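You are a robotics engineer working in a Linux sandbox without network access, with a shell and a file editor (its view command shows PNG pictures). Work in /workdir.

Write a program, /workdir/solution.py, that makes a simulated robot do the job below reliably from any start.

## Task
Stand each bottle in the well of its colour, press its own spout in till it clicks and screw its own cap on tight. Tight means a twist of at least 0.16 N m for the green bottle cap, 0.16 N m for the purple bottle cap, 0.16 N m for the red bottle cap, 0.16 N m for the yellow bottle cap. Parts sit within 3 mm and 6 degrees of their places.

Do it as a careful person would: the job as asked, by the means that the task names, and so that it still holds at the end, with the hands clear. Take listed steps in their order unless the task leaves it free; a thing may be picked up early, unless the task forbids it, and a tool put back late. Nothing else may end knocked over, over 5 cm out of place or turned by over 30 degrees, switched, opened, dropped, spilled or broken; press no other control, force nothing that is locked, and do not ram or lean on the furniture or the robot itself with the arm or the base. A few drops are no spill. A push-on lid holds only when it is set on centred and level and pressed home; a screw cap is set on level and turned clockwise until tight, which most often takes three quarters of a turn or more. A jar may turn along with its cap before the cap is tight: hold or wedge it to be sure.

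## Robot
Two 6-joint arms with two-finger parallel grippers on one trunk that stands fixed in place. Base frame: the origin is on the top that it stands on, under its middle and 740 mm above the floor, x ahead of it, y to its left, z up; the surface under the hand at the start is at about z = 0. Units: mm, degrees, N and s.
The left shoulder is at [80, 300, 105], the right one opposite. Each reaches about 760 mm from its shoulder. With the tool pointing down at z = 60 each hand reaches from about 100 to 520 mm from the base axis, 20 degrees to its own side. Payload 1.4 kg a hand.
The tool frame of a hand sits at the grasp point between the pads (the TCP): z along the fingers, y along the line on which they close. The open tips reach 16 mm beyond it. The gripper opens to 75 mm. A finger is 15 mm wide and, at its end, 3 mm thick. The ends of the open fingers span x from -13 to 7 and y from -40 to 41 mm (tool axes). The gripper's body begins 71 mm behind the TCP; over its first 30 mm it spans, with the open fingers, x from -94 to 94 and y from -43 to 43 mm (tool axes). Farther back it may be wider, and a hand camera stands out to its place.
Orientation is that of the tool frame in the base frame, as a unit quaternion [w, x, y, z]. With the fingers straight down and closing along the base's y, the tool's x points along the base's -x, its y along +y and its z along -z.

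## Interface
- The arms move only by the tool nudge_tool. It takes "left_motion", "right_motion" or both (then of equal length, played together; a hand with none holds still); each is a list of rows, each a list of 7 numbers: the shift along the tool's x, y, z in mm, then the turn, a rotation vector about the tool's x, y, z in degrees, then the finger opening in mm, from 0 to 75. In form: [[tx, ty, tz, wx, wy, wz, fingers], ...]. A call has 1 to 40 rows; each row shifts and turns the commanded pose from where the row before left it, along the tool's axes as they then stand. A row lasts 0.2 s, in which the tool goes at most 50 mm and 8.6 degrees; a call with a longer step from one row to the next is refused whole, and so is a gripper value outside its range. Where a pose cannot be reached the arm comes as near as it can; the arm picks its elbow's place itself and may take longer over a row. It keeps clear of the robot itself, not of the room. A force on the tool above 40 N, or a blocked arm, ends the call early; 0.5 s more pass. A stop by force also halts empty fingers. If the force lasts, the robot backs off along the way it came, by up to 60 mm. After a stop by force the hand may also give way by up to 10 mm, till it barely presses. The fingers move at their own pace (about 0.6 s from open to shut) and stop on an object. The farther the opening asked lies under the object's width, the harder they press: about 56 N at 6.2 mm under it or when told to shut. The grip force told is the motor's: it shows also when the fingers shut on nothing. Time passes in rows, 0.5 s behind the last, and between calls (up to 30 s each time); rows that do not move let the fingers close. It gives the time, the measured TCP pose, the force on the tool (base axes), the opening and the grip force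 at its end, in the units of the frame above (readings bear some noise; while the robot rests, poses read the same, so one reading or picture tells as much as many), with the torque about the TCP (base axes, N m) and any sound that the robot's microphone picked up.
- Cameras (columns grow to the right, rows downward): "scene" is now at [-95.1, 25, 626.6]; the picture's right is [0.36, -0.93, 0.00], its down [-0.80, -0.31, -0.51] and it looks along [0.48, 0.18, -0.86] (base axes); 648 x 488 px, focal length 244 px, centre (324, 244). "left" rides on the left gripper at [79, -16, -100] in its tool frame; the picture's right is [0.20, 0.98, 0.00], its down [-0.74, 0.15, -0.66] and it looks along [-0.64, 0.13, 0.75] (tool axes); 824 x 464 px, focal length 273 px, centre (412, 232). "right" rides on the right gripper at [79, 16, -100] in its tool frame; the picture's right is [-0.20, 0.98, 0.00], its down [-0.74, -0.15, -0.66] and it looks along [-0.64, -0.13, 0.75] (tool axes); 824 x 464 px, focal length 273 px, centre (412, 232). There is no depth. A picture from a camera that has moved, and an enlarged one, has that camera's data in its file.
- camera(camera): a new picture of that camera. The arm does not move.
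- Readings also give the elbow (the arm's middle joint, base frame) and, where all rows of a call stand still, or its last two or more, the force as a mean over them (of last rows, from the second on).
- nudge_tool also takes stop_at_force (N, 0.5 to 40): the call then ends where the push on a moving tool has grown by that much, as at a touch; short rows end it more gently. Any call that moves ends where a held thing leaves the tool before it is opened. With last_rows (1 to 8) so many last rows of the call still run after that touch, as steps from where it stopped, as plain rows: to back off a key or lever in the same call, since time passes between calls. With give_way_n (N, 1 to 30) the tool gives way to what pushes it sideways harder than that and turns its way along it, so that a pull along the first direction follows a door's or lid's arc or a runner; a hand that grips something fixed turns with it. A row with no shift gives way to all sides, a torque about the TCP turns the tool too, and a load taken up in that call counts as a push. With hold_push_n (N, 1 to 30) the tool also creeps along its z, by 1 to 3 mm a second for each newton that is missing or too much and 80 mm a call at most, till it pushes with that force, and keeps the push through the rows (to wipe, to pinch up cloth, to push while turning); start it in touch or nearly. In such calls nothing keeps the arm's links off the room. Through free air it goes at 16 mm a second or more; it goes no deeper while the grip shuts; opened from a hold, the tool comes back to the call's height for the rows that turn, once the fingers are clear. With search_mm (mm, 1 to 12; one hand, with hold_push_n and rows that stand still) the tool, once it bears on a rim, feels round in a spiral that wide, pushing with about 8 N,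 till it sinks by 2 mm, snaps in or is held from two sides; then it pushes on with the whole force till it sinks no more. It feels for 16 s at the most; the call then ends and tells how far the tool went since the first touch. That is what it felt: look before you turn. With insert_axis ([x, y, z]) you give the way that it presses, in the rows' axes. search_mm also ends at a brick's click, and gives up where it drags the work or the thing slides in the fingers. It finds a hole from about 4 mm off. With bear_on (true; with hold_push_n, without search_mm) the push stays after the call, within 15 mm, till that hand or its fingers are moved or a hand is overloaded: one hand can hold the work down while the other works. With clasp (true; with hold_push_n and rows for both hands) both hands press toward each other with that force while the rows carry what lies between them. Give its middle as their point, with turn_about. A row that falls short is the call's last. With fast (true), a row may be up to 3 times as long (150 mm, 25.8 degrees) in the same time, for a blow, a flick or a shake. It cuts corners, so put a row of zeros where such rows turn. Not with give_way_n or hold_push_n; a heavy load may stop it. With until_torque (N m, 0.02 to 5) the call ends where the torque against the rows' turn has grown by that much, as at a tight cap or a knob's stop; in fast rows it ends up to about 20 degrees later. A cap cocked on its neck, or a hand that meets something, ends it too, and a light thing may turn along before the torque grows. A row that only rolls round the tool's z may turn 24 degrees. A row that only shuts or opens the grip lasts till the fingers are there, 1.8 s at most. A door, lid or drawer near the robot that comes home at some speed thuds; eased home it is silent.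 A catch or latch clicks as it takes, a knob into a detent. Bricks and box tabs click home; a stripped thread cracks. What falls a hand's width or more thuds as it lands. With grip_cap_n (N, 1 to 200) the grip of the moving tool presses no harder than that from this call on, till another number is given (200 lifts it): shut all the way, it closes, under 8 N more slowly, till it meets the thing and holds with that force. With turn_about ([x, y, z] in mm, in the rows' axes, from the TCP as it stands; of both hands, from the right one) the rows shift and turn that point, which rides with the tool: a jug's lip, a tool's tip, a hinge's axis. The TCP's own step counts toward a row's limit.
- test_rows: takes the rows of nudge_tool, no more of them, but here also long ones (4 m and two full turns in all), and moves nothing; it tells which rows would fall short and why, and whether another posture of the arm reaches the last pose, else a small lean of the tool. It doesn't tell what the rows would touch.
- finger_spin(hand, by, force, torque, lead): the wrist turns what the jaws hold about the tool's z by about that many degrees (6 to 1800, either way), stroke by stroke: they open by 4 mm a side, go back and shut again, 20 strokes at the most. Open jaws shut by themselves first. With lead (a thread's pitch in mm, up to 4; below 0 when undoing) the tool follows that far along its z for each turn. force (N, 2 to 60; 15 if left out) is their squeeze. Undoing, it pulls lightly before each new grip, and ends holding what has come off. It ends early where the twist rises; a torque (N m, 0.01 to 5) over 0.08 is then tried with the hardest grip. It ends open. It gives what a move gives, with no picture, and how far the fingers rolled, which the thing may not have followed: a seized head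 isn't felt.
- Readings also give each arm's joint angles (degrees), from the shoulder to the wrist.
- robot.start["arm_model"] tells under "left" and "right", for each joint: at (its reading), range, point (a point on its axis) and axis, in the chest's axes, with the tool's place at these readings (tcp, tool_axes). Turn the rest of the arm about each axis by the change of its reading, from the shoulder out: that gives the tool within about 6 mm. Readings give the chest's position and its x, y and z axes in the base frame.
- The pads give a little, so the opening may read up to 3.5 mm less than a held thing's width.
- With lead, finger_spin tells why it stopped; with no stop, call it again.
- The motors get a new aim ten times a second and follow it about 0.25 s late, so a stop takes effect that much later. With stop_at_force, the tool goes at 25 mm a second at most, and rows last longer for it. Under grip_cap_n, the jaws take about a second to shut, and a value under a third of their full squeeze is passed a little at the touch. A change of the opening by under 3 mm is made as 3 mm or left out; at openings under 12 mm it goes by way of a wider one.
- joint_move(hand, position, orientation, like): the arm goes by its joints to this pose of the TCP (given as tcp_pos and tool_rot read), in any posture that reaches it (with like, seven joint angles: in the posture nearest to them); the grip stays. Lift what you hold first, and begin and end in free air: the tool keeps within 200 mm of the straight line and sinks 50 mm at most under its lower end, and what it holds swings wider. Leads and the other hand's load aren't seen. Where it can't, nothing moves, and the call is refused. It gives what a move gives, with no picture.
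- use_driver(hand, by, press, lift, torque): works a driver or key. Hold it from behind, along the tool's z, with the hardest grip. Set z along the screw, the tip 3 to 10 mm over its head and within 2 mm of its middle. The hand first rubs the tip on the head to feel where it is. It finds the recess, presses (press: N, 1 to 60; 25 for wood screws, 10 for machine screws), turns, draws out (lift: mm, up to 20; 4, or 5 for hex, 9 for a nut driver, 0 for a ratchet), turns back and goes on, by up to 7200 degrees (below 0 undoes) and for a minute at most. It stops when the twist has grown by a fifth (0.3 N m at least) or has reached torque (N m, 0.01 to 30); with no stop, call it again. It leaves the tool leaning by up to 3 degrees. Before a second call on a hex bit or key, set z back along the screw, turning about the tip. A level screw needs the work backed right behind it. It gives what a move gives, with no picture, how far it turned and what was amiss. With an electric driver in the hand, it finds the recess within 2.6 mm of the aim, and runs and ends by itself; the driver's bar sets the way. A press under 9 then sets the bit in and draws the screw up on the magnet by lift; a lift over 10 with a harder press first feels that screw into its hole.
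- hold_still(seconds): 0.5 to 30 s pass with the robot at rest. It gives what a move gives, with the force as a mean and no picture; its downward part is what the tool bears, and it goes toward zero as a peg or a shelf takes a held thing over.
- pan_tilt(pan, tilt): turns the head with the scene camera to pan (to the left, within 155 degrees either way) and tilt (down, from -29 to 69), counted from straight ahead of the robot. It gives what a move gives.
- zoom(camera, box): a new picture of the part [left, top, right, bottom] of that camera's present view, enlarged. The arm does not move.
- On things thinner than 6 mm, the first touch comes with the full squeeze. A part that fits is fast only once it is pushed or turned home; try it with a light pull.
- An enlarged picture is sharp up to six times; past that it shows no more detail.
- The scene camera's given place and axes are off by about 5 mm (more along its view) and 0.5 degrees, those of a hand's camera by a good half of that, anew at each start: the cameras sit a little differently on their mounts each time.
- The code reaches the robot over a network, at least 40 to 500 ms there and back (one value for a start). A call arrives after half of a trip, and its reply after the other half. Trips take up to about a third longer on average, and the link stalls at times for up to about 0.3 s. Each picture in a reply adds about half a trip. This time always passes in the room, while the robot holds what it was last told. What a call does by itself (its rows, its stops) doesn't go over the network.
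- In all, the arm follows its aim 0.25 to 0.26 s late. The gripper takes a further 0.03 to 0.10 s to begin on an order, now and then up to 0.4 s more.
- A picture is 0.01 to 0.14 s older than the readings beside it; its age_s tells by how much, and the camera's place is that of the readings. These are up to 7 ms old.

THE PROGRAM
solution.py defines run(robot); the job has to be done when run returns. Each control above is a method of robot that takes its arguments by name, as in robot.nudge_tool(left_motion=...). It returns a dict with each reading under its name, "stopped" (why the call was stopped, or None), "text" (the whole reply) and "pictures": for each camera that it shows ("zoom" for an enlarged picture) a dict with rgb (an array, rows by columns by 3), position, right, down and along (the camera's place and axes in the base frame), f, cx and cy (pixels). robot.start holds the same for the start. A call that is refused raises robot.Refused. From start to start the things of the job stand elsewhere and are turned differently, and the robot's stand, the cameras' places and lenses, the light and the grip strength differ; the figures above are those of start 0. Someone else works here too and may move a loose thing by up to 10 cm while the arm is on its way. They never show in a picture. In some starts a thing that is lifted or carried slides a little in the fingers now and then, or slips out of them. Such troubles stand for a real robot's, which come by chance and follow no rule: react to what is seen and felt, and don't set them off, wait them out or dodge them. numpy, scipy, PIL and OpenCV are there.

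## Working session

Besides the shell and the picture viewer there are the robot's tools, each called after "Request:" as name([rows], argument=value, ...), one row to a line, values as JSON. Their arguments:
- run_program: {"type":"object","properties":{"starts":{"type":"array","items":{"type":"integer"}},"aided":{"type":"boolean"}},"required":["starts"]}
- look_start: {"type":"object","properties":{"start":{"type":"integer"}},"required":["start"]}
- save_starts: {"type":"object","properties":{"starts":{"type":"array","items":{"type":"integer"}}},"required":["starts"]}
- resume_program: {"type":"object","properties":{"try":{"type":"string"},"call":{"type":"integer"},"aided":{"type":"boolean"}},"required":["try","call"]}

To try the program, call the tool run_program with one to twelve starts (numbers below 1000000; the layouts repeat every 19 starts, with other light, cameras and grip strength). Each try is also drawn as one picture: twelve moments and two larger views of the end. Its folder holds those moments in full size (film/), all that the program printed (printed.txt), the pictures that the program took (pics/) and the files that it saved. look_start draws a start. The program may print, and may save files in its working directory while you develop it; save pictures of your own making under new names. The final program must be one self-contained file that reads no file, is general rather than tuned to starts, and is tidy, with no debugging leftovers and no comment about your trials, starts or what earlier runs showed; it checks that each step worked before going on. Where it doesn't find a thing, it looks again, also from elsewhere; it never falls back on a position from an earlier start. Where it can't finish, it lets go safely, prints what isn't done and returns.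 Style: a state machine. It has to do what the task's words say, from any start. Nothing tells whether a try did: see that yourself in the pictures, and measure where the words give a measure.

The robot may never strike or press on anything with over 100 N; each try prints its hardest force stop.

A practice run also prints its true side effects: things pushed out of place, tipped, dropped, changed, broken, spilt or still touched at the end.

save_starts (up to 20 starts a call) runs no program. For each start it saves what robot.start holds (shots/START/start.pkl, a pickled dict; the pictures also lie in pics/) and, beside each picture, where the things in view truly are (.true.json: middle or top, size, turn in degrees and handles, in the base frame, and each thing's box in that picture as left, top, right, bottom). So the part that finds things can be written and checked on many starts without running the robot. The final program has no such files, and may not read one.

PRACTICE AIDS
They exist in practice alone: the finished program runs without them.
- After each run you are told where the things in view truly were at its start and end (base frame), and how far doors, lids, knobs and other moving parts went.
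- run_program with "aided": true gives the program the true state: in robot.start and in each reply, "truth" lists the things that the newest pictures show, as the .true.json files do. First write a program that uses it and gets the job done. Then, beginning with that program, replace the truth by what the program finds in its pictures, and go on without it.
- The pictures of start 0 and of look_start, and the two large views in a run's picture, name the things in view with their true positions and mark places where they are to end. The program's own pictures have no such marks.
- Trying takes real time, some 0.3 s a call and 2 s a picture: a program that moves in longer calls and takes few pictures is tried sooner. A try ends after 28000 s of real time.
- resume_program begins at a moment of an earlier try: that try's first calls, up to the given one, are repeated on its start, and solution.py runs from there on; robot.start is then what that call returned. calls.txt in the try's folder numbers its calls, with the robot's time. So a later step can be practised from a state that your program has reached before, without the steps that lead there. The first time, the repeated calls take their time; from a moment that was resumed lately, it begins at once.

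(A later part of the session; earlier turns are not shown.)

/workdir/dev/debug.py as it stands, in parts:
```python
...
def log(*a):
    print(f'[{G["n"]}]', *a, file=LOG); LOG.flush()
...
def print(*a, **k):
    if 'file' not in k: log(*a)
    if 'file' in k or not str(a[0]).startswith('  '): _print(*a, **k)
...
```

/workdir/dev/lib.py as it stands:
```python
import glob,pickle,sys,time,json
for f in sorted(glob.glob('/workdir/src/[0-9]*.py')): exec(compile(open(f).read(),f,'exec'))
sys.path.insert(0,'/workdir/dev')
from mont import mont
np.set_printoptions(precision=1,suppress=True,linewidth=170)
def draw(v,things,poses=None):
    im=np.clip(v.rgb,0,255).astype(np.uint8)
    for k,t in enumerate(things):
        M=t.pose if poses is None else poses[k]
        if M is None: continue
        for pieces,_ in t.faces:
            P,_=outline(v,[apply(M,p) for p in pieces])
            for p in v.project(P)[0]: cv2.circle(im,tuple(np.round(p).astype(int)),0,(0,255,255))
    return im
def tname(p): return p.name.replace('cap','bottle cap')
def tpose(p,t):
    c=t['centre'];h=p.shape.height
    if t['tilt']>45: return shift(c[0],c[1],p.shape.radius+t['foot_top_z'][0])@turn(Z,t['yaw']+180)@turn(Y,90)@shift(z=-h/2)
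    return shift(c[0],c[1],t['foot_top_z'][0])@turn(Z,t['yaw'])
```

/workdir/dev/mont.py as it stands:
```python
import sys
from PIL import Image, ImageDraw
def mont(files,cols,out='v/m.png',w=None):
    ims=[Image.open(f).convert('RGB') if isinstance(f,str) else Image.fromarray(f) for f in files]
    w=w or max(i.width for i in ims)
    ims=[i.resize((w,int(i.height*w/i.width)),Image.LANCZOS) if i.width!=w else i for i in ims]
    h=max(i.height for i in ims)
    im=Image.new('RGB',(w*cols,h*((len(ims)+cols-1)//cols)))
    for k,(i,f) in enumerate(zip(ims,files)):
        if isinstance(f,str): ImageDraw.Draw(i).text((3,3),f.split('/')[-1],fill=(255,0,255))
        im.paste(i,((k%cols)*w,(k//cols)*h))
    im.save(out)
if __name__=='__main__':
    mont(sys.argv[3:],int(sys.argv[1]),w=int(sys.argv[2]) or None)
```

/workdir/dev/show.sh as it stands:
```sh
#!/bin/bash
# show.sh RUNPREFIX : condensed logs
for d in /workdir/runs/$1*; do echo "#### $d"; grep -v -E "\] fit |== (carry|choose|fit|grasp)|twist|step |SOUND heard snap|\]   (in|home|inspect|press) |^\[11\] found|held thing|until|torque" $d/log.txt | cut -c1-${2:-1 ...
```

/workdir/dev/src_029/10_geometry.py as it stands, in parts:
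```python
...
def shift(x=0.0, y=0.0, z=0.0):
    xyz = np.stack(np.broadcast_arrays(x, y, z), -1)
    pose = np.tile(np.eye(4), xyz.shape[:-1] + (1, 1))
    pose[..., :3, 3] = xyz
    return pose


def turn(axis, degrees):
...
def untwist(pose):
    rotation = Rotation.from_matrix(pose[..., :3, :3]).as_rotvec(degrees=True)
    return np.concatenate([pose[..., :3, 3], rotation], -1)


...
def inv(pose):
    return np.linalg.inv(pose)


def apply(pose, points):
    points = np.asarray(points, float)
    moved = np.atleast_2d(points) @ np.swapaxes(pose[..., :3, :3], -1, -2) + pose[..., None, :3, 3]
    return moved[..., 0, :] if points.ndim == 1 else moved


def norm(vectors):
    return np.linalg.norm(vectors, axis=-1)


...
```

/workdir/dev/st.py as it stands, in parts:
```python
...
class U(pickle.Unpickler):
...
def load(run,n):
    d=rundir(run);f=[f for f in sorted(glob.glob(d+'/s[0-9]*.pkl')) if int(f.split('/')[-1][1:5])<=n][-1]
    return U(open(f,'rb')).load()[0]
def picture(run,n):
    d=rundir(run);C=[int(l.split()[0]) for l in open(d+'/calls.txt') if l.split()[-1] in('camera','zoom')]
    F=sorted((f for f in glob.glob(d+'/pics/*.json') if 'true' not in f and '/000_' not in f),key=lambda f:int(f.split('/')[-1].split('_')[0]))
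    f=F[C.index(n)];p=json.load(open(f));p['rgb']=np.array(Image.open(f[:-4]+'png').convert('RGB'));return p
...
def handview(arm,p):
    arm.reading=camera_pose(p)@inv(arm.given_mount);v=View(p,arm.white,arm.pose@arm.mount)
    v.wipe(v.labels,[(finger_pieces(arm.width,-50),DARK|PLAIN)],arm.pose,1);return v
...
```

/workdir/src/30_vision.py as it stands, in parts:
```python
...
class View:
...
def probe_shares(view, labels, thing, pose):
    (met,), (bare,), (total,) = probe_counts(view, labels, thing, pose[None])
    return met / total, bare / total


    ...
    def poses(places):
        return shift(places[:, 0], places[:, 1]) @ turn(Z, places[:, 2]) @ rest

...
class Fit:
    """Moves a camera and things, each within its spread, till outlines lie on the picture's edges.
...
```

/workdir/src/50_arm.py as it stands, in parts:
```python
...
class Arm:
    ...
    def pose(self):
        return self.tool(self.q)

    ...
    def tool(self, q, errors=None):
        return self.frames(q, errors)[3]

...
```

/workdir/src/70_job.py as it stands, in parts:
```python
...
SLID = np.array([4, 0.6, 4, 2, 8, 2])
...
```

```bash
cd /workdir && cat src/50_arm.py; cat dev/t_way.py dev/t_feel.py
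```

```text
# ---------------------------------------------------------------- an arm

LOWEST = np.array([-140, -30, -71, -86.5, -80, -115])           # joint limits, with some reserve
HIGHEST = np.array([140, 112, 80, 86.5, 80, 115])
STIFFNESS = np.array([80, 80, 80, 10, 10, 10])                  # of the joints, N m / rad
STRETCHED = -60.0                                               # with a straighter elbow the arm is unsteady
FOLDED = np.array([0, -20, 12, 82, 0, 0])
SWINGS = np.array([58, 45, 30, 15, 0])                          # outward, to park a folded arm
OPEN = 75.0
MOUNT_DOUBT = np.diag([4, 4, 4, 0.3, 0.3, 0.3])**2

# How far an arm may truly be from its readings: its stand, its joints' zeros, its hand, three
# sags under its own weight, and what changes from one posture to the next.
ERROR_SPREAD = np.array([12, 12, 4, 0.6, 0.6, 1, 0.5, 1, 1, 3, 3, 3, 3, 3, 3, 1, 1, 1, 0.3, 0.7, 0.4,
                         0.5, 0.5, 0.5, 0.12, 0.12, 0.12])
STAND, ZEROS, HAND, SAG, PASSING = (slice(*ends) for ends in ((0, 6), (6, 12), (12, 18), (18, 21), (21, 27)))


def finger_pieces(width, back=-4.0):
    """The two fingers as convex pieces in the tool's frame, from their tips to z = back."""
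    thick, edge = 2.7 + 0.168 * (16 - back), -4.3 - 0.907 * (16 - back)
    corners = np.array([[7, 0, 15.1], [6.1, 0, 16], [6.1, 2.7, 16], [7, 2.7, 15.1], [-4.3, 0, 16], [-4.3, 2.7, 16],
                        [7, 0, back], [7, thick, back], [edge, 0, back], [edge, thick - 1, back]])
    return [(corners + [0, width / 2, 0]) * [1, side, 1] for side in (1, -1)]


def joint_reserve(q):
    return np.nan_to_num(np.minimum(q - LOWEST, HIGHEST - q).min(-1), nan=-99)


def raised(tools, rise, back):
    """The tool lifted, and by a share of that drawn back."""
    way = np.array([0, 0, 1]) - back * tools[..., :3, Z] * [1, 1, 0]
    return shift(*np.moveaxis(way * np.asarray(rise)[..., None], -1, 0)) @ tools


class Arm:
    """Moves one arm, and learns from its camera where its hand truly is."""

    def __init__(self, robot, side):
        self.robot, self.side = robot, side
        self.sign = 1 if side == 'left' else -1
        self.base = shift(60, 300 * self.sign, 105)
        self.note(robot.start)
        self.aim = self.reading                                 # the commanded pose
        self.aim_known = True
        self.bias = np.zeros(6)                                 # what the joints' aims must lead by
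        self.opening, self.heard = OPEN, ''
        self.first_q = self.q
        self.parkings = FOLDED + np.outer(self.sign * SWINGS, np.eye(6)[0])
        self.parking = self.parkings[0]
        picture = robot.start['pictures'][side]
        self.mount = self.given_mount = inv(self.reading) @ camera_pose(picture)
        self.white = white_of(picture['rgb'])
        self.errors, self.covariance = np.zeros(len(ERROR_SPREAD)), np.diag(ERROR_SPREAD**2)
        self.mount_known = self.calibrated = False
        self.calibrations = 0

    def note(self, reply):
        rotation = Rotation.from_quat(np.roll(reply[self.side + '_tool_rot'], -1))
        self.reply, self.reading = reply, make_pose(rotation, reply[self.side + '_tcp_pos'])

    @property
    def q(self):
        return solve_chain(inv(self.base) @ self.reading)

    @property
    def pose(self):
        return self.tool(self.q)

    @property
    def aimed_q(self):
        return solve_chain(inv(self.base) @ self.aim)

    @property
    def width(self):
        return self.reply[self.side + '_grip_width']

    @property
    def parked(self):
        return np.abs(self.q - self.parking).max() < 5

    def joint_errors(self, q, errors):
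        shoulder, pitch, yaw = np.radians([q[..., 1], q[..., 1:4].sum(-1), q[..., 4]])
        sag = np.zeros_like(q)
        sag[..., [1, 3, 4]] = np.stack([np.sin(shoulder), np.cos(pitch) * np.cos(yaw), np.sin(pitch) * np.sin(yaw)], -1)
        return errors[ZEROS] + sag * np.insert(errors[SAG], [0, 1, 3], 0)

    def frames(self, q, errors=None):
        """The true frames of upper arm, forearm, wrist and tool at these joint readings."""
        errors = self.errors if errors is None else errors
        *links, tool = self.base @ twist(errors[STAND]) @ np.array(chain(q + self.joint_errors(q, errors)))
        return *links, tool @ twist(errors[HAND] + errors[PASSING])

    def tool(self, q, errors=None):
        return self.frames(q, errors)[3]

    def solids(self, q):
        upper, fore, _, tool = self.frames(q)
        return [solid(60, 60, 0, 320, 60, upper), solid(165, 45, -40, 105, 0, fore @ shift(125)),
                solid(105, 65, -270, 18, 0, tool @ shift(-5))]

    def joints(self, pose):
        """The joint readings at which the tool truly has this pose."""
        stand, hand = self.base @ twist(self.errors[STAND]), twist(self.errors[HAND] + self.errors[PASSING])
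        q = solve_chain(inv(stand) @ pose @ inv(hand))
        return q - self.joint_errors(q - self.joint_errors(q, self.errors), self.errors)

    def camera_doubt(self, q):
        """How the camera's pose depends on the arm's errors, and its covariance."""
        poses = np.array([self.tool(q, self.errors + step) @ self.mount
                          for step in np.vstack([0 * self.errors, 0.01 * np.eye(len(self.errors))])])
        slope = untwist(poses[1:] @ inv(poses[0]))
        slope[:, :3] = poses[1:, :3, 3] - poses[0, :3, 3]
        slope = slope.T / 0.01
        return slope, slope @ self.covariance @ slope.T

    def forget_posture(self):
        self.errors[PASSING] = self.covariance[PASSING] = self.covariance[:, PASSING] = 0
        drift = 0.0002 * ERROR_SPREAD**2
        drift[PASSING] = ERROR_SPREAD[PASSING]**2
        self.covariance += np.diag(drift)

    def learn(self, fit):
        """Takes in where a picture showed the camera to be (a Kalman update)."""
        slope, doubt = self.camera_doubt(self.q)
        gain = self.covariance @ slope.T @ inv(doubt)
        self.errors += gain @ fit.step
        self.covariance -= gain @ (doubt - fit.covariance) @ gain.T

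    def find_mount(self):
        """Finds how the camera sits on the hand from the fingertips' outline, if that is clear."""
        fingers = Thing('fingers')
        fingers.faces = [(finger_pieces(self.width, -25), DARK)]
        picture = take_picture(self.robot, self.side, self.mount, np.vstack(finger_pieces(self.width, 6)), 7)
        view = View(picture, self.white, self.mount)
        fits = [Fit(view, [(fingers, np.eye(4), FIXED)], MOUNT_DOUBT, (4, 3, 2, 1, 0.5, 0.5), first)
                for first in np.vstack([np.zeros(6), 4 * np.eye(6)[:3], -4 * np.eye(6)[:3]])]
        best = max(fits, key=lambda fit: fit.agreement[0])
        if best.agreement[0] > 0.6:
            self.mount, self.mount_known = best.camera, True

    def view(self, points=None, margin=0.0):
        """A picture from the hand, enlarged to the given points and a margin round them."""
        picture = take_picture(self.robot, self.side, self.pose @ self.mount, points, margin)
        self.reading = camera_pose(picture) @ inv(self.given_mount)
        view = View(picture, self.white, self.pose @ self.mount)
        view.wipe(view.labels, [(finger_pieces(self.width, -50), DARK | PLAIN)], self.pose, 1)
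        return view

    def command(self, path, openings=None, **options):
        """Sends joint aims, one to a row. Says whether all rows were played."""
        poses = self.base @ chain(path)[3]
        openings = np.broadcast_to(self.opening if openings is None else openings, len(poses))
        self.opening = float(openings[-1])
        steps = untwist(inv(np.concatenate([[self.aim], poses[:-1]])) @ poses)
        rows = np.column_stack([steps, openings]).tolist()
        for first in range(0, len(rows), 40):
            self.note(self.robot.nudge_tool(**{self.side + '_motion': rows[first:first + 40]}, **options))
            self.heard += self.reply.get('heard') or ''
            if self.reply['stopped'] or any('out of reach' in key for key in self.reply):
                self.aim, self.aim_known = self.reading, False
                return False
        self.aim = poses[-1]
        return True

    def rows_through(self, corners, pace=25.0):
        """Joint aims from the present one through the corners, at most `pace` mm apart."""
        rows = [self.aimed_q]
        for corner in corners:
            poses = chain(np.linspace(rows[-1], corner, 9))[3]
            steps = untwist(inv(poses[:-1]) @ poses[1:])
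            count = 8 * max(norm(steps[:, :3]).max() / pace, norm(steps[:, 3:]).max() / 7.5)
            count = max(count, np.abs(corner - rows[-1]).max() / 7.5, 1)
            rows += list(np.linspace(rows[-1], corner, int(np.ceil(count)) + 1)[1:])
        return np.array(rows[1:])

    def move(self, corners, pace=25.0):
        if joint_reserve(np.array(corners)).min() < -5:
            raise Trouble(f'a pose is out of the {self.side} arm\'s reach')
        if not self.command(self.rows_through(list(corners) + [corners[-1]], pace)):
            raise Trouble(f'the {self.side} arm was stopped: {self.reply["stopped"]}')

    def follow(self, path):
        """Travels along a planned way, resting a moment at each corner."""
        self.bias = np.zeros(6)
        self.move(np.repeat(path, 2, 0))
        if not self.aim_known:
            goal = self.base @ chain(path[-1])[3]
            self.note(self.robot.joint_move(
                hand=self.side, position=goal[:3, 3].tolist(),
                orientation=np.roll(Rotation.from_matrix(goal[:3, :3]).as_quat(), 1).tolist()))
            self.aim, self.aim_known = goal, True

    def slide(self, goal, pace=8.0):
        """Moves the tool along a straight line."""
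        start = self.tool(self.aimed_q - self.bias)
        step = untwist(inv(start) @ goal)
        if norm(step[:3]) > 90 or norm(step[3:]) > 20:
            raise Trouble(f'the {self.side} hand is not where it should be')
        shares = np.linspace(0, 1, int(norm(step[:3]) / pace) + 2)[1:]
        self.move(self.joints(np.array([start @ twist(share * step) for share in shares])) + self.bias, 2 * pace)

    def settle(self, goal, tolerance, tries=8):
        """Works the tool onto a pose against the joints' friction, by damped least squares."""
        weights = np.array([1, 1, 1, 3, 3, 3])
        for _ in range(tries):
            miss = untwist(inv(self.pose) @ goal)
            if norm(miss[:3]) < tolerance and norm(miss[3:]) < 0.7:
                break
            slope = weights * untwist(inv(self.pose) @ self.tool(self.q + 0.01 * np.eye(6))) / 0.01
            step = np.linalg.solve(slope @ slope.T + 0.5 * np.eye(6), slope @ (weights * miss))
            self.bias = np.clip(self.bias + 0.6 * step / max(1, np.abs(step).max() / 2), -2.5, 2.5)
            self.move([self.joints(goal) + self.bias])

    def lead_for(self, q, force):
        """How far the joints' aims must lead for the tool to push with this force."""
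        moved = self.tool(q + 0.01 * np.eye(6))[:, :3, 3] - self.tool(q)[:3, 3]
        return np.degrees(np.asarray(force) @ (moved.T / np.radians(0.01) / 1000) / STIFFNESS)

    def twist_about(self, point):
        """The torque that the hand feels about the vertical through a point."""
        lever = (self.pose[:3, 3] - point) / 1000
        return self.reply[self.side + '_moment'][Z] + np.cross(lever, self.reply[self.side + '_mean force'])[Z]

    def relax(self):
        """Takes the aim back to where the hand is, so that it doesn't jump when it lets go."""
        self.bias = np.zeros(6)
        self.move([self.q])

    def lift(self):
        """Goes up from wherever the hand is, or up and back, as far as it can reach."""
        start = max(self.pose, self.tool(self.aimed_q - self.bias), key=lambda pose: pose[Z, 3])
        for rise, back in grid([35, 15], [0, 0.5, 1.5]):
            goal = raised(start, rise, back)
            if joint_reserve(self.joints(goal)) > -1.5:
                return self.slide(goal)

    def grip(self, opening, **options):
        if abs(opening - self.opening) > 2.9 or options:
            self.command([self.aimed_q] * 3, opening, **options)
exec(open('dev/st.py').read())
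import sys
for run,n in (('025_start35',519),('025_start24',367)):
    j=load(run,n-0)
    fs=[f for f in sorted(glob.glob(rundir(run)+'/s[0-9]*carry.pkl')) if int(f.split('/')[-1][1:5])<=n]
    j=U(open(fs[-1],'rb')).load()[0]
    m=j.move;arm=m.arm;part=m.part
    print(run,fs[-1],part.name,part.middle,arm.q)
    sp=j.planner.space(arm,load=part,now=True)
    who(sp,arm.q,arm.width)
    hold = Hold(m.hold.width, inv(part.held), m.hold.spins)
    if m.goal is None:
        goal, rise = j.world.seat(part), WAY_IN[part.kind] + 12
        costs, openings = j.planner.seat_costs(arm, part, [hold])
    else:
        goal, rise = m.goal, 25
        costs, openings = hold_costs(j.planner.space(arm), goal, [hold])
    spin=turn(Z, hold.spins[costs.argmin()])
    q=arm.joints(shift(z=rise) @ goal @ spin @ inv(part.held))
    print('goal',goal[:3,3]);who(sp,q,arm.width)
    import time
    for gap in (25,14,8,3):
        t=time.time();print(gap,sp.route(q,arm.width,gap),time.time()-t)
exec(open('dev/st.py').read())
import re
def seqs():
    for d in sorted(glob.glob('runs/02[35]_*')):
        run=d[5:];cur=None;out=[]
        for l in open(d+'/log.txt'):
            if '== grasp' in l: cur=[];out.append(cur)
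            elif cur is not None and (m:=re.match(r'\[(\d+)\] fit .*(bottle|cap|spout):[0-9.]+\[',l)): cur.append(int(m[1]))
        for ns in out:
            if ns and glob.glob(f'{d}/s{ns[0]:04d}_carry.pkl'): yield run,ns
if __name__=='__main__':
  TIGHT_=np.array([2,0.5,2,1,3,1]);R=[]
  for run,ns in seqs():
    j=U(open(glob.glob(f'runs/{run}/s{ns[0]:04d}_carry.pkl')[0],'rb')).load()[0];m=j.move;arm=m.arm;part=m.part
    held=inv(m.hold.tools[0])
    for k,n in enumerate(ns[:3]):
        try: v=handview(arm,picture(run,n));v.pose=arm.mount
        except ValueError: break
        F=[Fit(v,[(part,held,TIGHT_)],reaches=(2,1.5,1,0.6)),Fit(v,[(part,held,IN_HAND)],reaches=(5,3,2,1,0.6))]
        F+=[Fit(v,[(part,held@shift(z=dz),IN_HAND)],reaches=(5,3,2,1,0.6)) for dz in(-7,7)]
        A=[f.agreement[0] for f in F];D=[untwist(inv(held)@f.poses[0]) for f in F]
        i=int(np.argmax(np.array(A)+[0.15,0.05,0,0]))
        R.append((run,n,k,part.name,A,D,i,held,[f.poses[0] for f in F]))
        if max(A)>0.2: held=F[i].poses[0]
  pickle.dump(R,open('data/feel.pkl','wb'))
  for r in R:
    run,n,k,name,A,D,i=r[:7]
    if i or max(A)-A[0]>0.08 or A[i]<0.3: print(run[2:].replace('_start',':'),n,k,name,np.round(np.array(A)*100).astype(int),i,D[int(np.argmax(A))].round(0))
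  print(len(R))
```

```bash
cd /workdir && dev/show.sh 030_start46 190 | awk -F'[][]' '$2>560' | head -50; grep -n "cap:" runs/030_start46/log.txt | cut -c1-200 | grep "cap:[0-9.]*\[" | head -30
```

```text
[584]   wiggled [-1.  -1.8 21.5] [-1.3, -0.3, -0.8]
[587]   wiggled [-0.7 -0.6  1. ] [0.9, -0.4, -1.1]
[592] == screw t=0 cpu=131
[649] == approach yellow cap right  cost 6.9 w32 o46.0 pitch 52 t=0 cpu=133
[684]   wiggled [-1.1 -0.4 22.5] [-1.3, 1.6, -0.1]
[686]   wiggled [-1.  -0.7 13. ] [-1.4, 0.8, 0.0]
[692] == screw t=0 cpu=135
[749] == approach purple cap right  cost 7.0 w32 o56.0 pitch 60 t=0 cpu=137
[781]   wiggled [-2.   0.2  7. ] [-0.3, -0.4, 0.3]
[783]   wiggled [-0.6  2.   6.5] [-0.3, -0.1, 0.1]
[791]   wiggled [-3.2 -0.6  7.3] [-0.5, -0.5, -0.1]
[793]   wiggled [-2.2  0.3  6.6] [0.3, -0.1, 1.3]
[801]   wiggled [3.2 2.2 6.3] [0.4, -1.3, 0.2]
[803]   wiggled [4.1 2.1 6.2] [0.1, 0.8, 1.0]
[818]   wiggled [ 0.5 -1.1  7.5] [0.5, 0.0, 1.3]
[826]   wiggled [-3.1 -1.4 11.1] [2.0, 0.3, 0.7]
[836]   wiggled [1.4 1.9 0.8] [-0.9, 0.4, -0.7]
[841] == screw t=0 cpu=140
[849] screw: the fingers missed the purple cap
[849] == recover t=1686 cpu=141
[854] == screw t=0 cpu=141
[862] screw: the fingers missed the purple cap
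[862] == recover t=1712 cpu=143
[867] == screw t=0 cpu=143
[875] screw: the fingers missed the purple cap
[875] == recover t=1740 cpu=145
[880] == screw t=0 cpu=145
[888] screw: the fingers missed the purple cap
[888] == recover t=1766 cpu=146
[893] == screw t=0 cpu=146
[900] screw: the fingers missed the purple cap
[900] == recover t=1791 cpu=147
[905] == screw t=0 cpu=148
[912] screw: the fingers missed the purple cap
[912] == recover t=1816 cpu=148
[917] == screw t=0 cpu=149
[925] screw: the fingers missed the purple cap
[925] == recover t=1844 cpu=149
[930] == screw t=0 cpu=150
[939] screw: the fingers missed the purple cap
[939] == recover t=1871 cpu=151
[944] == screw t=0 cpu=151
[951] screw: the fingers missed the purple cap
[951] == recover t=1896 cpu=152
[956] == screw t=0 cpu=152
[964] screw: the fingers missed the purple cap
[964] == recover t=1924 cpu=154
[969] == screw t=0 cpu=155
[976] screw: the fingers missed the purple cap
[976] == recover t=1948 cpu=155
315:[569] fit [-0.  0. -0. -0. -0. -0.] [0. 0. 0.] green cap:0.56[ 0.4 -0.3  3.4]
316:[569] fit [-0.  0. -0. -0. -0. -0.] [0. 0. 0.] green cap:0.57[ 0.  -0.2  3.8]
317:[569] fit [ 0.  0.  0. -0.  0. -0.] [0. 0. 0.] green cap:0.56[-6.  -0.2  0.3]
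318:[569] fit [-0. -0. -0.  0. -0.  0.] [0. 0. 0.] green cap:0.23[ 4.8  0.6 -0.5]
322:[575] fit [ 0. -0. -0.  0. -0.  0.] [0. 0. 0.] green cap:0.47[-0.5  0.7  0.9]
323:[575] fit [ 0. -0. -0.  0. -0.  0.] [0. 0. 0.] green cap:0.47[-0.5  0.7  1. ]
324:[575] fit [-0. -0.  0.  0. -0.  0.] [0. 0. 0.] green cap:0.29[ 3.3  0.7 -2.9]
325:[575] fit [-0. -0.  0.  0. -0.  0.] [0. 0. 0.] green cap:0.28[ 5.3  0.7 -2.4]
367:[669] fit [-0.  0. -0. -0. -0. -0.] [0. 0. 0.] yellow cap:0.49[ 0.6 -0.2  0.3]
371:[675] fit [ 0.  0.  0. -0.  0. -0.] [0. 0. 0.] yellow cap:0.53[-0.7 -0.8 -1. ]
412:[764] fit [-0.  0.  0. -0. -0. -0.] [0. 0. 0.] purple cap:0.26[ 1.  -0.9 -1.3]
413:[764] fit [-0.  0.  0. -0. -0. -0.] [0. 0. 0.] purple cap:0.27[ 1.5 -1.1 -2.1]
414:[764] fit [-0.  0.  0. -0. -0. -0.] [0. 0. 0.] purple cap:0.73[ 1.  -1.9  0.5]
415:[764] fit [ 0.  0.  0. -0.  0. -0.] [0. 0. 0.] purple cap:0.16[ 0.2 -0.7 -2.3]
419:[768] fit [ 0.  0. -0. -0.  0. -0.] [0. 0. 0.] purple cap:0.17[-2.  -0.2  0.4]
420:[768] fit [ 0.  0. -0. -0.  0. -0.] [0. 0. 0.] purple cap:0.17[-2.2 -0.3  0.9]
421:[768] fit [-0.  0. -0. -0. -0. -0.] [0. 0. 0.] purple cap:0.10[ 1.9 -0.4  1.5]
422:[768] fit [-0.  0.  0. -0.  0. -0.] [0. 0. 0.] purple cap:0.18[-0.1 -0.3  0.1]
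443:[807] fit [ 0.  0. -0. -0.  0.  0.] [0. 0. 0.] purple cap:0.16[-1.9 -0.1 -0. ]
444:[807] fit [ 0.  0. -0. -0.  0.  0.] [0. 0. 0.] purple cap:0.16[-2.3 -0.1  1. ]
445:[807] fit [-0.  0. -0. -0. -0. -0.] [0. 0. 0.] purple cap:0.09[ 2.  -0.3  1.9]
446:[807] fit [ 0.  0.  0. -0.  0. -0.] [0. 0. 0.] purple cap:0.16[-0.4 -0.1  0.1]
590:[1016] fit [ 0. -0. -0.  0. -0.  0.] [0. 0. 0.] red cap:0.74[-2.   0.7  5.8]
593:[1018] fit [ 0.  0. -0. -0.  0. -0.] [0. 0. 0.] red cap:0.45[-1.5 -0.   2.1]
602:[1049] fit [ 0. -0. -0.  0.  0.  0.] [0. 0. 0.] red cap:0.60[-0.1  0.4  0.8]
603:[1049] fit [ 0. -0. -0.  0.  0.  0.] [0. 0. 0.] red cap:0.61[-0.5  0.5  1.1]
604:[1049] fit [-0.  0.  0. -0. -0. -0.] [0. 0. 0.] red cap:0.19[ 1.4  0.1 -2.5]
605:[1049] fit [-0.  0.  0. -0. -0. -0.] [0. 0. 0.] red cap:0.19[ 3.4 -0.  -1.3]
609:[1054] fit [ 0.  0. -0. -0.  0. -0.] [0. 0. 0.] red cap:0.69[-0.3 -0.3  1.1]
610:[1054] fit [ 0.  0. -0. -0.  0. -0.] [0. 0. 0.] red cap:0.67[-0.9 -0.2  1.4]
```

```bash
cd /workdir; cat build.py
```

```text
"""build.py final | build.py [--stop EXPR] [--resume RUN CALL] [--first STATE] [--extra FILE] [--quiet]"""
import sys,glob,base64,zlib,json,argparse
ap=argparse.ArgumentParser();ap.add_argument('mode',nargs='?');ap.add_argument('--stop',default='False');ap.add_argument('--resume',nargs=2);ap.add_argument('--first');ap.add_argument('--extra');ap.add_argument('--quiet',action='store_true');a=ap.parse_args()
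s=''.join(open(f).read() for f in sorted(glob.glob('/workdir/src/[0-9]*.py')))
if a.mode!='final':
    R=C=None
    if a.resume:
        d=glob.glob(f'/workdir/runs/{a.resume[0]}*')[0];f=sorted(glob.glob(f'{d}/s{int(a.resume[1]):04d}_*.pkl'));print(f);f=([g for g in f if a.first and a.first in g] or f)[0];R=base64.b64encode(zlib.compress(open(f,'rb').read())).decode()
        st=d.split('start')[-1]
        d0=[x for x in sorted(glob.glob(f'/workdir/runs/*_start{st}')) if glob.glob(x+'/pics/000_scene.json')][0]
        C={k:((488,648,3) if k=='scene' else (464,824,3),json.load(open(f'{d0}/pics/000_{k}.json'))['f']) for k in('scene','left','right')}
    s+=open('/workdir/dev/debug.py').read()+f'\nDEBUG={not a.quiet}\nRESUME={R!r}\nCAMS={C!r}\nFIRST={a.first!r}\nSTOP=lambda job,state:({a.stop})\n'
    if a.extra: s+=open(a.extra).read()
open('/workdir/solution.py','w').write(s);compile(s,'s','exec')
```

```bash
cd /workdir && cat > dev/t_feel2.py <<'EOF'
exec(open('dev/st.py').read())
import re,sys
def seqs():
    for d in sorted(glob.glob('runs/030_*'))+sorted(glob.glob('runs/025_*')):
        run=d[5:];cur=None;out=[]
        for l in open(d+'/log.txt'):
            if '== grasp' in l: cur=[];out.append(cur)
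            elif cur is not None and (m:=re.match(r'\[(\d+)\] fit .*(bottle|cap|spout):([0-9.]+)\[',l)):
                if not cur or cur[-1][0]!=int(m[1]): cur.append([int(m[1]),0])
                cur[-1][1]=max(cur[-1][1],float(m[3]))
        for ns in out:
            if ns and glob.glob(f'{d}/s{ns[0][0]:04d}_carry.pkl'): yield run,ns
if __name__=='__main__':
  tot=0;A=[]
  for run,ns in seqs():
    tot+=len(ns);A+=[a for n,a in ns]
    if min(a for n,a in ns)>0.45: continue
    j=U(open(glob.glob(f'runs/{run}/s{ns[0][0]:04d}_carry.pkl')[0],'rb')).load()[0];m=j.move;arm=m.arm;part=m.part
    held=part.held
    for k,(n,a) in enumerate(ns[:3]):
        if a>0.45: continue
        try: v=handview(arm,picture(run,n));v.pose=arm.mount
        except ValueError: break
        line = apply(held, part.shape.middle) - arm.mount[:3, 3];line/=norm(line)
        G=[(sw,al) for sw in (0,-20,20,-40,40,-60,60) for al in (0,-7,7)]
        F=[Fit(v,[(part,shift(1,0,5)@turn(Y,sw)@shift(-1,0,-5)@held@shift(z=al),SLID)],reaches=(5,3,2,1,0.6)) for sw,al in G]
        i=int(np.argmax([f.agreement[0] for f in F]))
        print(run[2:].replace('_start',':'),n,k,part.name,f'end-on {abs(line@held[:3,Z]):.2f} log {a:.2f} best {F[i].agreement[0]:.2f}',G[i],untwist(inv(held)@F[i].poses[0]).round(0),np.round(probe_shares(v,v.labels,part,held),2),np.round(probe_shares(v,v.labels,part,F[i].poses[0]),2),flush=True)
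  print(tot,np.percentile(A,[5,10,25,50,75]))
EOF
python dev/t_feel2.py 2>&1 | tail -70
```

```text
0:46 64 0 purple spout end-on 0.90 log 0.37 best 0.49 (20, -7) [-10.   0.  -3.   0.  25.  -0.] [0.7 0. ] [0.8 0. ]
0:46 66 1 purple spout end-on 0.90 log 0.37 best 0.75 (20, -7) [-11.  -1.  -6.  -0.  24.   0.] [0.6 0. ] [0.8 0. ]
0:46 93 0 green bottle end-on 0.59 log 0.21 best 0.24 (-40, 7) [ 11.  -3.  10.  -4. -13.   1.] [0.6 0.2] [0.4 0.2]
0:46 183 1 purple bottle end-on 0.44 log 0.37 best 0.39 (-20, 0) [ 3. -1.  2. -1. -6. -0.] [0.6 0.1] [0.7 0.1]
0:46 260 0 purple spout end-on 0.25 log 0.34 best 0.43 (60, 0) [-17.   0.   5.   0.  66.  -0.] [0.7 0. ] [0.8 0.1]
0:46 266 1 purple spout end-on 0.25 log 0.41 best 0.41 (0, 0) [ 0.  0.  1.  0. -5.  0.] [0.7 0.1] [0.7 0. ]
0:46 417 1 green spout end-on 0.24 log 0.39 best 0.39 (-20, 0) [  0.   0.   1.   0. -10.   0.] [0.8 0. ] [0.7 0.1]
0:46 768 1 purple cap end-on 0.07 log 0.18 best 0.54 (-60, -7) [ 37.  -1.   9.  -1. -49.  -3.] [0.6 0.1] [0.9 0. ]
0:46 807 2 purple cap end-on 0.07 log 0.16 best 0.55 (-40, 0) [ 35.  -0.  10.  -1. -52.  -3.] [0.5 0.1] [0.9 0. ]
0:46 1018 1 red cap end-on 1.00 log 0.45 best 0.71 (-20, -7) [ 0. -0.  4. -1. -4.  0.] [0.9 0. ] [0.9 0. ]
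0:47 238 1 purple spout end-on 0.28 log 0.38 best 0.42 (60, -7) [-23.   0.   3.   0.  70.  -0.] [0.7 0. ] [0.8 0.1]
0:47 302 0 yellow spout end-on 0.83 log 0.30 best 0.32 (0, 7) [ 2. -0.  5. -0. -0. -0.] [0.1 0. ] [0.1 0.1]
0:47 361 0 green spout end-on 0.96 log 0.38 best 0.63 (20, 0) [-5. -0. -0. -0. 18.  0.] [0.7 0. ] [0.8 0. ]
0:47 363 1 green spout end-on 0.96 log 0.32 best 0.52 (20, -7) [-6. -0. -3. -0. 17.  0.] [0.4 0. ] [0.4 0. ]
0:47 402 1 green spout end-on 0.28 log 0.35 best 0.42 (60, 0) [-17.   0.   6.   0.  69.   0.] [0.8 0. ] [0.9 0.1]
0:47 633 0 yellow cap end-on 0.92 log 0.29 best 0.77 (40, -7) [-22.   1.   3.   2.  31.  -0.] [0.8 0.1] [1. 0.]
0:47 639 1 yellow cap end-on 0.92 log 0.35 best 0.58 (40, 0) [-20.   0.   6.   1.  32.  -0.] [0.8 0. ] [1. 0.]
0:48 247 1 purple spout end-on 0.42 log 0.36 best 0.44 (60, 0) [-16.   0.   4.   0.  62.  -0.] [0.7 0. ] [0.8 0. ]
0:48 297 0 red spout end-on 0.96 log 0.39 best 0.72 (20, 7) [-5.  0.  2. -0. 17. -0.] [0.9 0. ] [1. 0.]
0:48 304 1 red spout end-on 0.96 log 0.38 best 0.46 (20, 7) [-4. -0.  7. -0. 23. -0.] [1. 0.] [1. 0.]
0:48 464 1 green spout end-on 0.26 log 0.41 best 0.39 (0, 0) [ 2. -0.  1.  0. -3. -0.] [0.8 0. ] [0.8 0. ]
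0:48 834 0 purple cap end-on 0.76 log 0.43 best 0.47 (60, -7) [-32.   0.   9.   2.  50.  -1.] [0.8 0. ] [1. 0.]
0:49 302 1 purple spout end-on 0.42 log 0.42 best 0.43 (20, 7) [-3.  0.  4.  1. 15. -0.] [0.7 0. ] [0.7 0.1]
0:49 789 0 purple cap end-on 0.91 log 0.39 best 0.49 (0, -7) [-3. -1. -1. -3. 12.  1.] [0.6 0. ] [0.6 0. ]
0:49 791 1 purple cap end-on 0.91 log 0.36 best 0.62 (0, -7) [-5. -1. -3. -2. 19.  1.] [0.6 0.1] [0.7 0. ]
0:50 235 1 purple spout end-on 0.27 log 0.29 best 0.27 (20, 7) [-2.  0.  3.  1. 19. -0.] [0.4 0.1] [0.5 0.1]
0:50 287 0 green spout end-on 0.26 log 0.43 best 0.44 (20, 7) [-0. -0.  0.  0.  9.  0.] [0.8 0. ] [0.8 0. ]
0:50 293 1 green spout end-on 0.26 log 0.37 best 0.38 (60, -7) [-25.  -0.   3.  -0.  70.   0.] [0.6 0. ] [0.7 0.2]
0:50 580 1 red cap end-on 0.97 log 0.33 best 0.61 (0, 7) [ 1.  0. -1.  0. -2. -0.] [0.8 0.1] [0.8 0.1]
0:51 236 1 purple spout end-on 0.44 log 0.32 best 0.41 (20, 0) [-4.  1.  1.  1. 10. -0.] [0.6 0.1] [0.6 0.1]
0:51 371 0 green spout end-on 0.71 log 0.42 best 0.42 (20, 0) [-3. -0. -1. -0. 17.  0.] [0.8 0. ] [0.9 0. ]
0:51 411 1 green spout end-on 0.44 log 0.39 best 0.48 (60, -7) [-19.   0.   1.   0.  58.  -0.] [0.8 0. ] [0.8 0. ]
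0:51 861 0 yellow cap end-on 0.97 log 0.41 best 0.70 (20, 7) [-10.  -2.  14.  -4.  22.   1.] [0.8 0.1] [0.9 0. ]
0:52 289 0 green spout end-on 0.96 log 0.42 best 0.67 (40, 7) [-6.  0.  3. -0. 25. -0.] [0.8 0. ] [0.9 0. ]
0:52 293 1 green spout end-on 0.96 log 0.42 best 0.60 (0, 0) [-3.  0. -0.  0. 10. -0.] [1. 0.] [1. 0.]
0:52 348 1 purple spout end-on 0.25 log 0.42 best 0.42 (0, 0) [-4. -1. -0. -2.  1. -0.] [0.7 0.1] [0.6 0.1]
0:54 318 0 purple spout end-on 0.26 log 0.36 best 0.38 (60, -7) [-24.   0.   3.   0.  70.  -0.] [0.8 0. ] [0.8 0.1]
0:54 324 1 purple spout end-on 0.26 log 0.40 best 0.42 (60, -7) [-24.   0.   3.   0.  70.  -0.] [0.8 0. ] [0.8 0.1]
0:54 656 0 green cap end-on 0.84 log 0.34 best 0.42 (40, 7) [-21.   0.  14.   2.  43.  -0.] [0.9 0.1] [1. 0.]
0:54 660 1 green cap end-on 0.84 log 0.26 best 0.47 (40, 7) [-21.   0.  13.   1.  42.  -0.] [0.7 0.1] [0.9 0. ]
5:23 270 1 purple spout end-on 0.34 log 0.24 best 0.24 (0, 7) [ 3.  0.  1.  0. -1.  0.] [0.2 0.6] [0.2 0.5]
5:23 330 1 green spout end-on 0.27 log 0.40 best 0.40 (0, 0) [ 1.  0.  1.  0. -6.  0.] [0.7 0. ] [0.8 0. ]
5:24 223 0 purple spout end-on 0.28 log 0.44 best 0.45 (0, 0) [-1.  0. -0.  0. -0. -0.] [0.8 0. ] [0.8 0. ]
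5:24 229 1 purple spout end-on 0.28 log 0.31 best 0.45 (60, -7) [-22.  -1.   3.  -0.  68.   0.] [0.6 0.1] [0.8 0.1]
5:26 235 1 red spout end-on 0.44 log 0.12 best 0.13 (60, 0) [-16.   0.   5.  -0.  60.  -0.] [0.1 0.3] [0.2 0.4]
5:26 296 1 purple spout end-on 0.42 log 0.26 best 0.30 (-20, 0) [  3.  -0.   2.   0. -16.   0.] [0.4 0. ] [0.5 0.1]
5:27 218 0 green bottle end-on 0.55 log 0.30 best 0.34 (-20, -7) [ 6. -2. -6. -2. -6.  1.] [0.7 0.2] [0.5 0.4]
5:27 377 1 purple spout end-on 0.31 log 0.26 best 0.32 (60, 7) [-12.   0.   7.   0.  67.   0.] [0.6 0.3] [0.7 0.3]
5:28 286 1 purple spout end-on 0.27 log 0.31 best 0.39 (60, -7) [-24.   0.   3.   0.  69.  -0.] [0.7 0. ] [0.7 0.2]
5:28 334 0 yellow spout end-on 0.80 log 0.41 best 0.47 (0, 7) [ 2. -0.  2. -1.  0. -0.] [0.6 0. ] [0.6 0. ]
5:28 502 0 green spout end-on 0.90 log 0.34 best 0.68 (20, 0) [-9. -0. -1. -0. 25.  0.] [0.8 0. ] [1. 0.]
5:28 504 1 green spout end-on 0.90 log 0.45 best 0.71 (20, 0) [-9. -0. -1.  0. 25. -0.] [0.7 0.1] [0.9 0. ]
5:28 538 1 green spout end-on 0.31 log 0.33 best 0.49 (60, 0) [-16.   0.   5.   0.  68.   1.] [0.8 0. ] [0.9 0. ]
5:30 235 0 purple cap end-on 0.96 log 0.40 best 0.82 (20, 0) [-3. -1. -2.  1. 25.  1.] [0.7 0. ] [0.8 0. ]
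5:33 293 1 green spout end-on 0.99 log 0.44 best 0.47 (20, 0) [-4.  0. -0. -0. 14.  0.] [1. 0.] [1. 0.]
5:33 368 1 purple spout end-on 0.42 log 0.23 best 0.43 (60, 0) [-13.  -0.   6.   0.  62.   0.] [0.6 0. ] [0.8 0. ]
5:34 245 1 purple spout end-on 0.28 log 0.32 best 0.38 (60, 0) [-17.  -0.   5.  -0.  69.  -0.] [0.7 0.1] [0.8 0.1]
5:34 308 1 green spout end-on 0.43 log 0.25 best 0.29 (20, 0) [-5.  1.  3.  1. 16. -0.] [0.5 0. ] [0.5 0.1]
5:34 556 1 purple cap end-on 0.40 log 0.45 best 0.43 (0, 0) [-4.  1. -0.  0.  2.  0.] [0.8 0. ] [0.7 0.1]
5:34 778 1 yellow cap end-on 0.83 log 0.35 best 0.47 (40, 7) [-17.   1.  20.   2.  45.   1.] [0.9 0. ] [0.9 0. ]
5:34 867 0 green cap end-on 0.53 log 0.28 best 0.78 (-20, 0) [-1.  1. -9.  3. -1. -0.] [0.8 0.2] [0.9 0. ]
5:35 337 0 purple spout end-on 0.29 log 0.45 best 0.44 (0, 0) [-2. -0. -0. -0. -0. -0.] [0.8 0. ] [0.8 0. ]
5:35 341 1 purple spout end-on 0.29 log 0.40 best 0.46 (60, 0) [-17.   0.   5.   0.  69.   0.] [0.8 0. ] [0.9 0. ]
5:35 550 0 green cap end-on 0.85 log 0.43 best 0.45 (40, 0) [-23.   0.  10.   1.  41.   0.] [0.8 0.1] [1. 0.]
5:35 555 1 green cap end-on 0.85 log 0.26 best 0.49 (40, 7) [-21.   1.  14.   2.  42.  -0.] [0.6 0.1] [0.9 0. ]
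5:36 233 1 red spout end-on 0.29 log 0.42 best 0.45 (20, 7) [1. 0. 1. 0. 4. 0.] [0.7 0.2] [0.7 0.2]
5:36 296 0 green spout end-on 0.29 log 0.40 best 0.38 (0, 0) [-1.  0. -0.  0.  0.  0.] [0.8 0. ] [0.8 0. ]
5:36 301 1 green spout end-on 0.29 log 0.33 best 0.43 (60, 7) [-13.  -0.   6.  -0.  66.  -0.] [0.6 0.1] [0.9 0. ]
5:36 364 1 purple spout end-on 0.45 log 0.34 best 0.37 (20, 0) [-6.  1.  3.  2. 16. -0.] [0.7 0. ] [0.6 0.1]
597 [0.3 0.4 0.5 0.6 0.7]
```

```bash
cd /workdir && cat > dev/t_skew.py <<'EOF'
exec(open('dev/st.py').read())
for d in sorted(glob.glob('runs/030_*'))+sorted(glob.glob('runs/025_*')):
    G=sorted(glob.glob(d+'/s[0-9]*_grasp.pkl'));C=sorted(glob.glob(d+'/s[0-9]*_carry.pkl'))
    for g in G:
        c=[f for f in C if f>g]
        if not c or int(c[0][-14:-10])-int(g[-14:-10])>25: continue
        j=U(open(g,'rb')).load()[0];m=j.move;p=m.part
        if p.kind!='cap': continue
        nominal=m.tool@inv(m.hold.tools[0]);sk=np.degrees(np.arccos(np.clip(nominal[:3,2]@p.pose[:3,2],-1,1)))
        k=U(open(c[0],'rb')).load()[0].move
        if k.part.held is None: continue
        D=untwist(m.hold.tools[0]@k.part.held)
        lean=np.degrees(np.arctan2(-m.hold.tools[0][0,2],-m.hold.tools[0][2,2]))
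        if sk>1 or abs(D[2])>3: print(d[5:].replace('_start',':'),g[-14:-10],p.name,f'skew {sk:.0f} o{m.opening} w{m.hold.width} lean {-lean:.0f} stage {m.goal is not None}',D.round(0))
EOF
python dev/t_skew.py
```

```text
030:40 0489 green cap skew 12 o56.0 w32 lean -70 stage False [ 1. -0.  1.  0. -0.  0.]
030:40 0577 purple cap skew 12 o56.0 w32 lean -70 stage False [ 3.  0. -2. -0.  0.  0.]
030:42 0607 green cap skew 12 o56.0 w32 lean 60 stage False [-0.  0.  2.  0.  0.  0.]
030:45 0565 yellow cap skew 12 o56.0 w32 lean 90 stage False [-1. -0. -2.  0. -0.  0.]
030:45 0661 purple cap skew 12 o56.0 w32 lean 70 stage False [-1. -0. -3. -1. -1.  0.]
030:46 0755 purple cap skew 12 o56.0 w32 lean 60 stage False [-1. -2. -8. -3. -2.  0.]
030:46 1001 red cap skew 24 o56.0 w32 lean 145 stage True [-1.  1.  2.  1. -0. -0.]
030:48 0811 purple cap skew 12 o48.0 w32 lean 90 stage False [   6.   -0.   60.   -0. -170.   -0.]
030:52 0569 green cap skew 24 o68.0 w44 lean 90 stage True [-9. -0.  1. -0. -0.  0.]
025:24 0933 green cap skew 12 o56.0 w32 lean 80 stage False [-0. -1. -5. -2. -0.  0.]
025:27 0914 purple cap skew 12 o56.0 w32 lean 60 stage False [-2.  2.  0.  3.  1. -0.]
025:27 1116 red cap skew 24 o56.0 w32 lean 145 stage True [-2.  1.  2.  1.  3. -0.]
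025:34 0753 yellow cap skew 12 o56.0 w32 lean -70 stage False [ 4. -1.  6. -2. -3. -0.]
025:34 0853 green cap skew 24 o56.0 w32 lean 90 stage True [ 0.  3. -2.  4. -1.  0.]
```

```bash
cd /workdir && ls runs/030_start46/d07[5-6]* && python dev/mont.py 2 700 $(ls runs/030_start46/d07[5-6]*_fit.jpg | tail -4)
```

```text
runs/030_start46/d0752_fit.jpg
runs/030_start46/d0755_fit.jpg
runs/030_start46/d0764_fit.jpg
runs/030_start46/d0767_fit.jpg
runs/030_start46/d0768_fit.jpg
```

View /workdir/v/m.png

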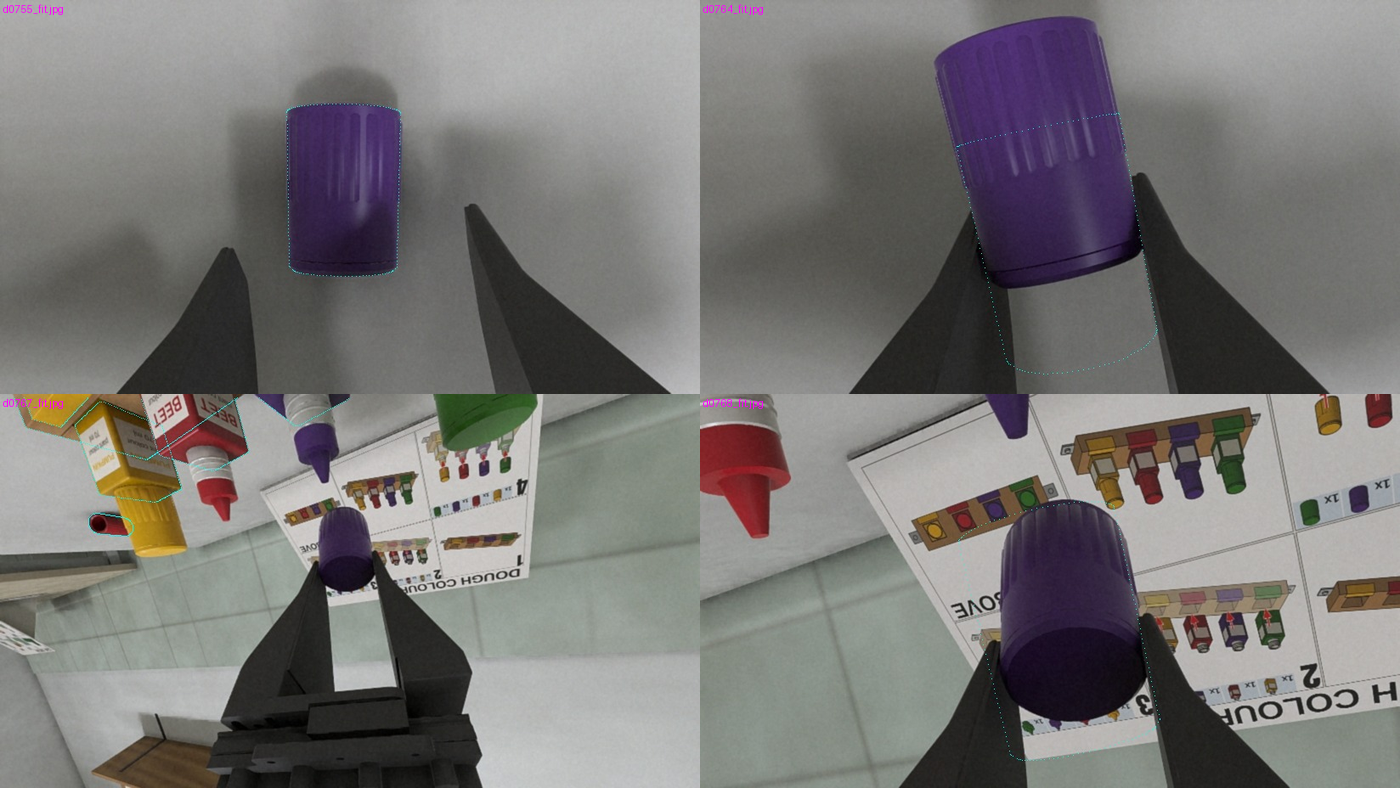

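```bash
cd /workdir && sed -i "s/for run,n in .*/for run,n in (('030_start54',537),):/" dev/t_way.py && python dev/t_way.py 2>&1 | cut -c1-220; dev/show.sh 030_start54 | awk -F'[][]' '$2>500 && $2<620' | head -30
```

```text
030_start54 runs/030_start54/s0537_carry.pkl yellow cap [ 62.9 125.9  50.7] [-129.4   -1.3   42.7   65.1   20.2   50.9]
   q [-129.4   -1.3   42.7   65.1   20.2   50.9] clear [30.8 35.5] gaps [30.8]
goal [292.7 248.   88. ]
   q [-45.2 -16.7  29.8  76.4  55.2 -90. ] clear [ 16.2 127.6] gaps [16.2]
25 None 6.056506156921387
14 None 6.281914949417114
8 None 6.052514553070068
3 None 5.604257345199585
[516] == approach yellow cap left  cost 4.1 w32 o46.0 pitch 61 t=0 cpu=64
[537] carry: the left arm has no free way
[537] == recover t=0 cpu=104
[538] carry: the left arm has no free way
[538] == recover t=903 cpu=138
[538] carry: the left arm has no free way
[538] == recover t=903 cpu=179
[539] == lay_down t=935 cpu=179
[550] == approach purple cap left  cost 5.7 w32 o46.0 pitch 69 t=0 cpu=188
[585] == screw t=0 cpu=190
```

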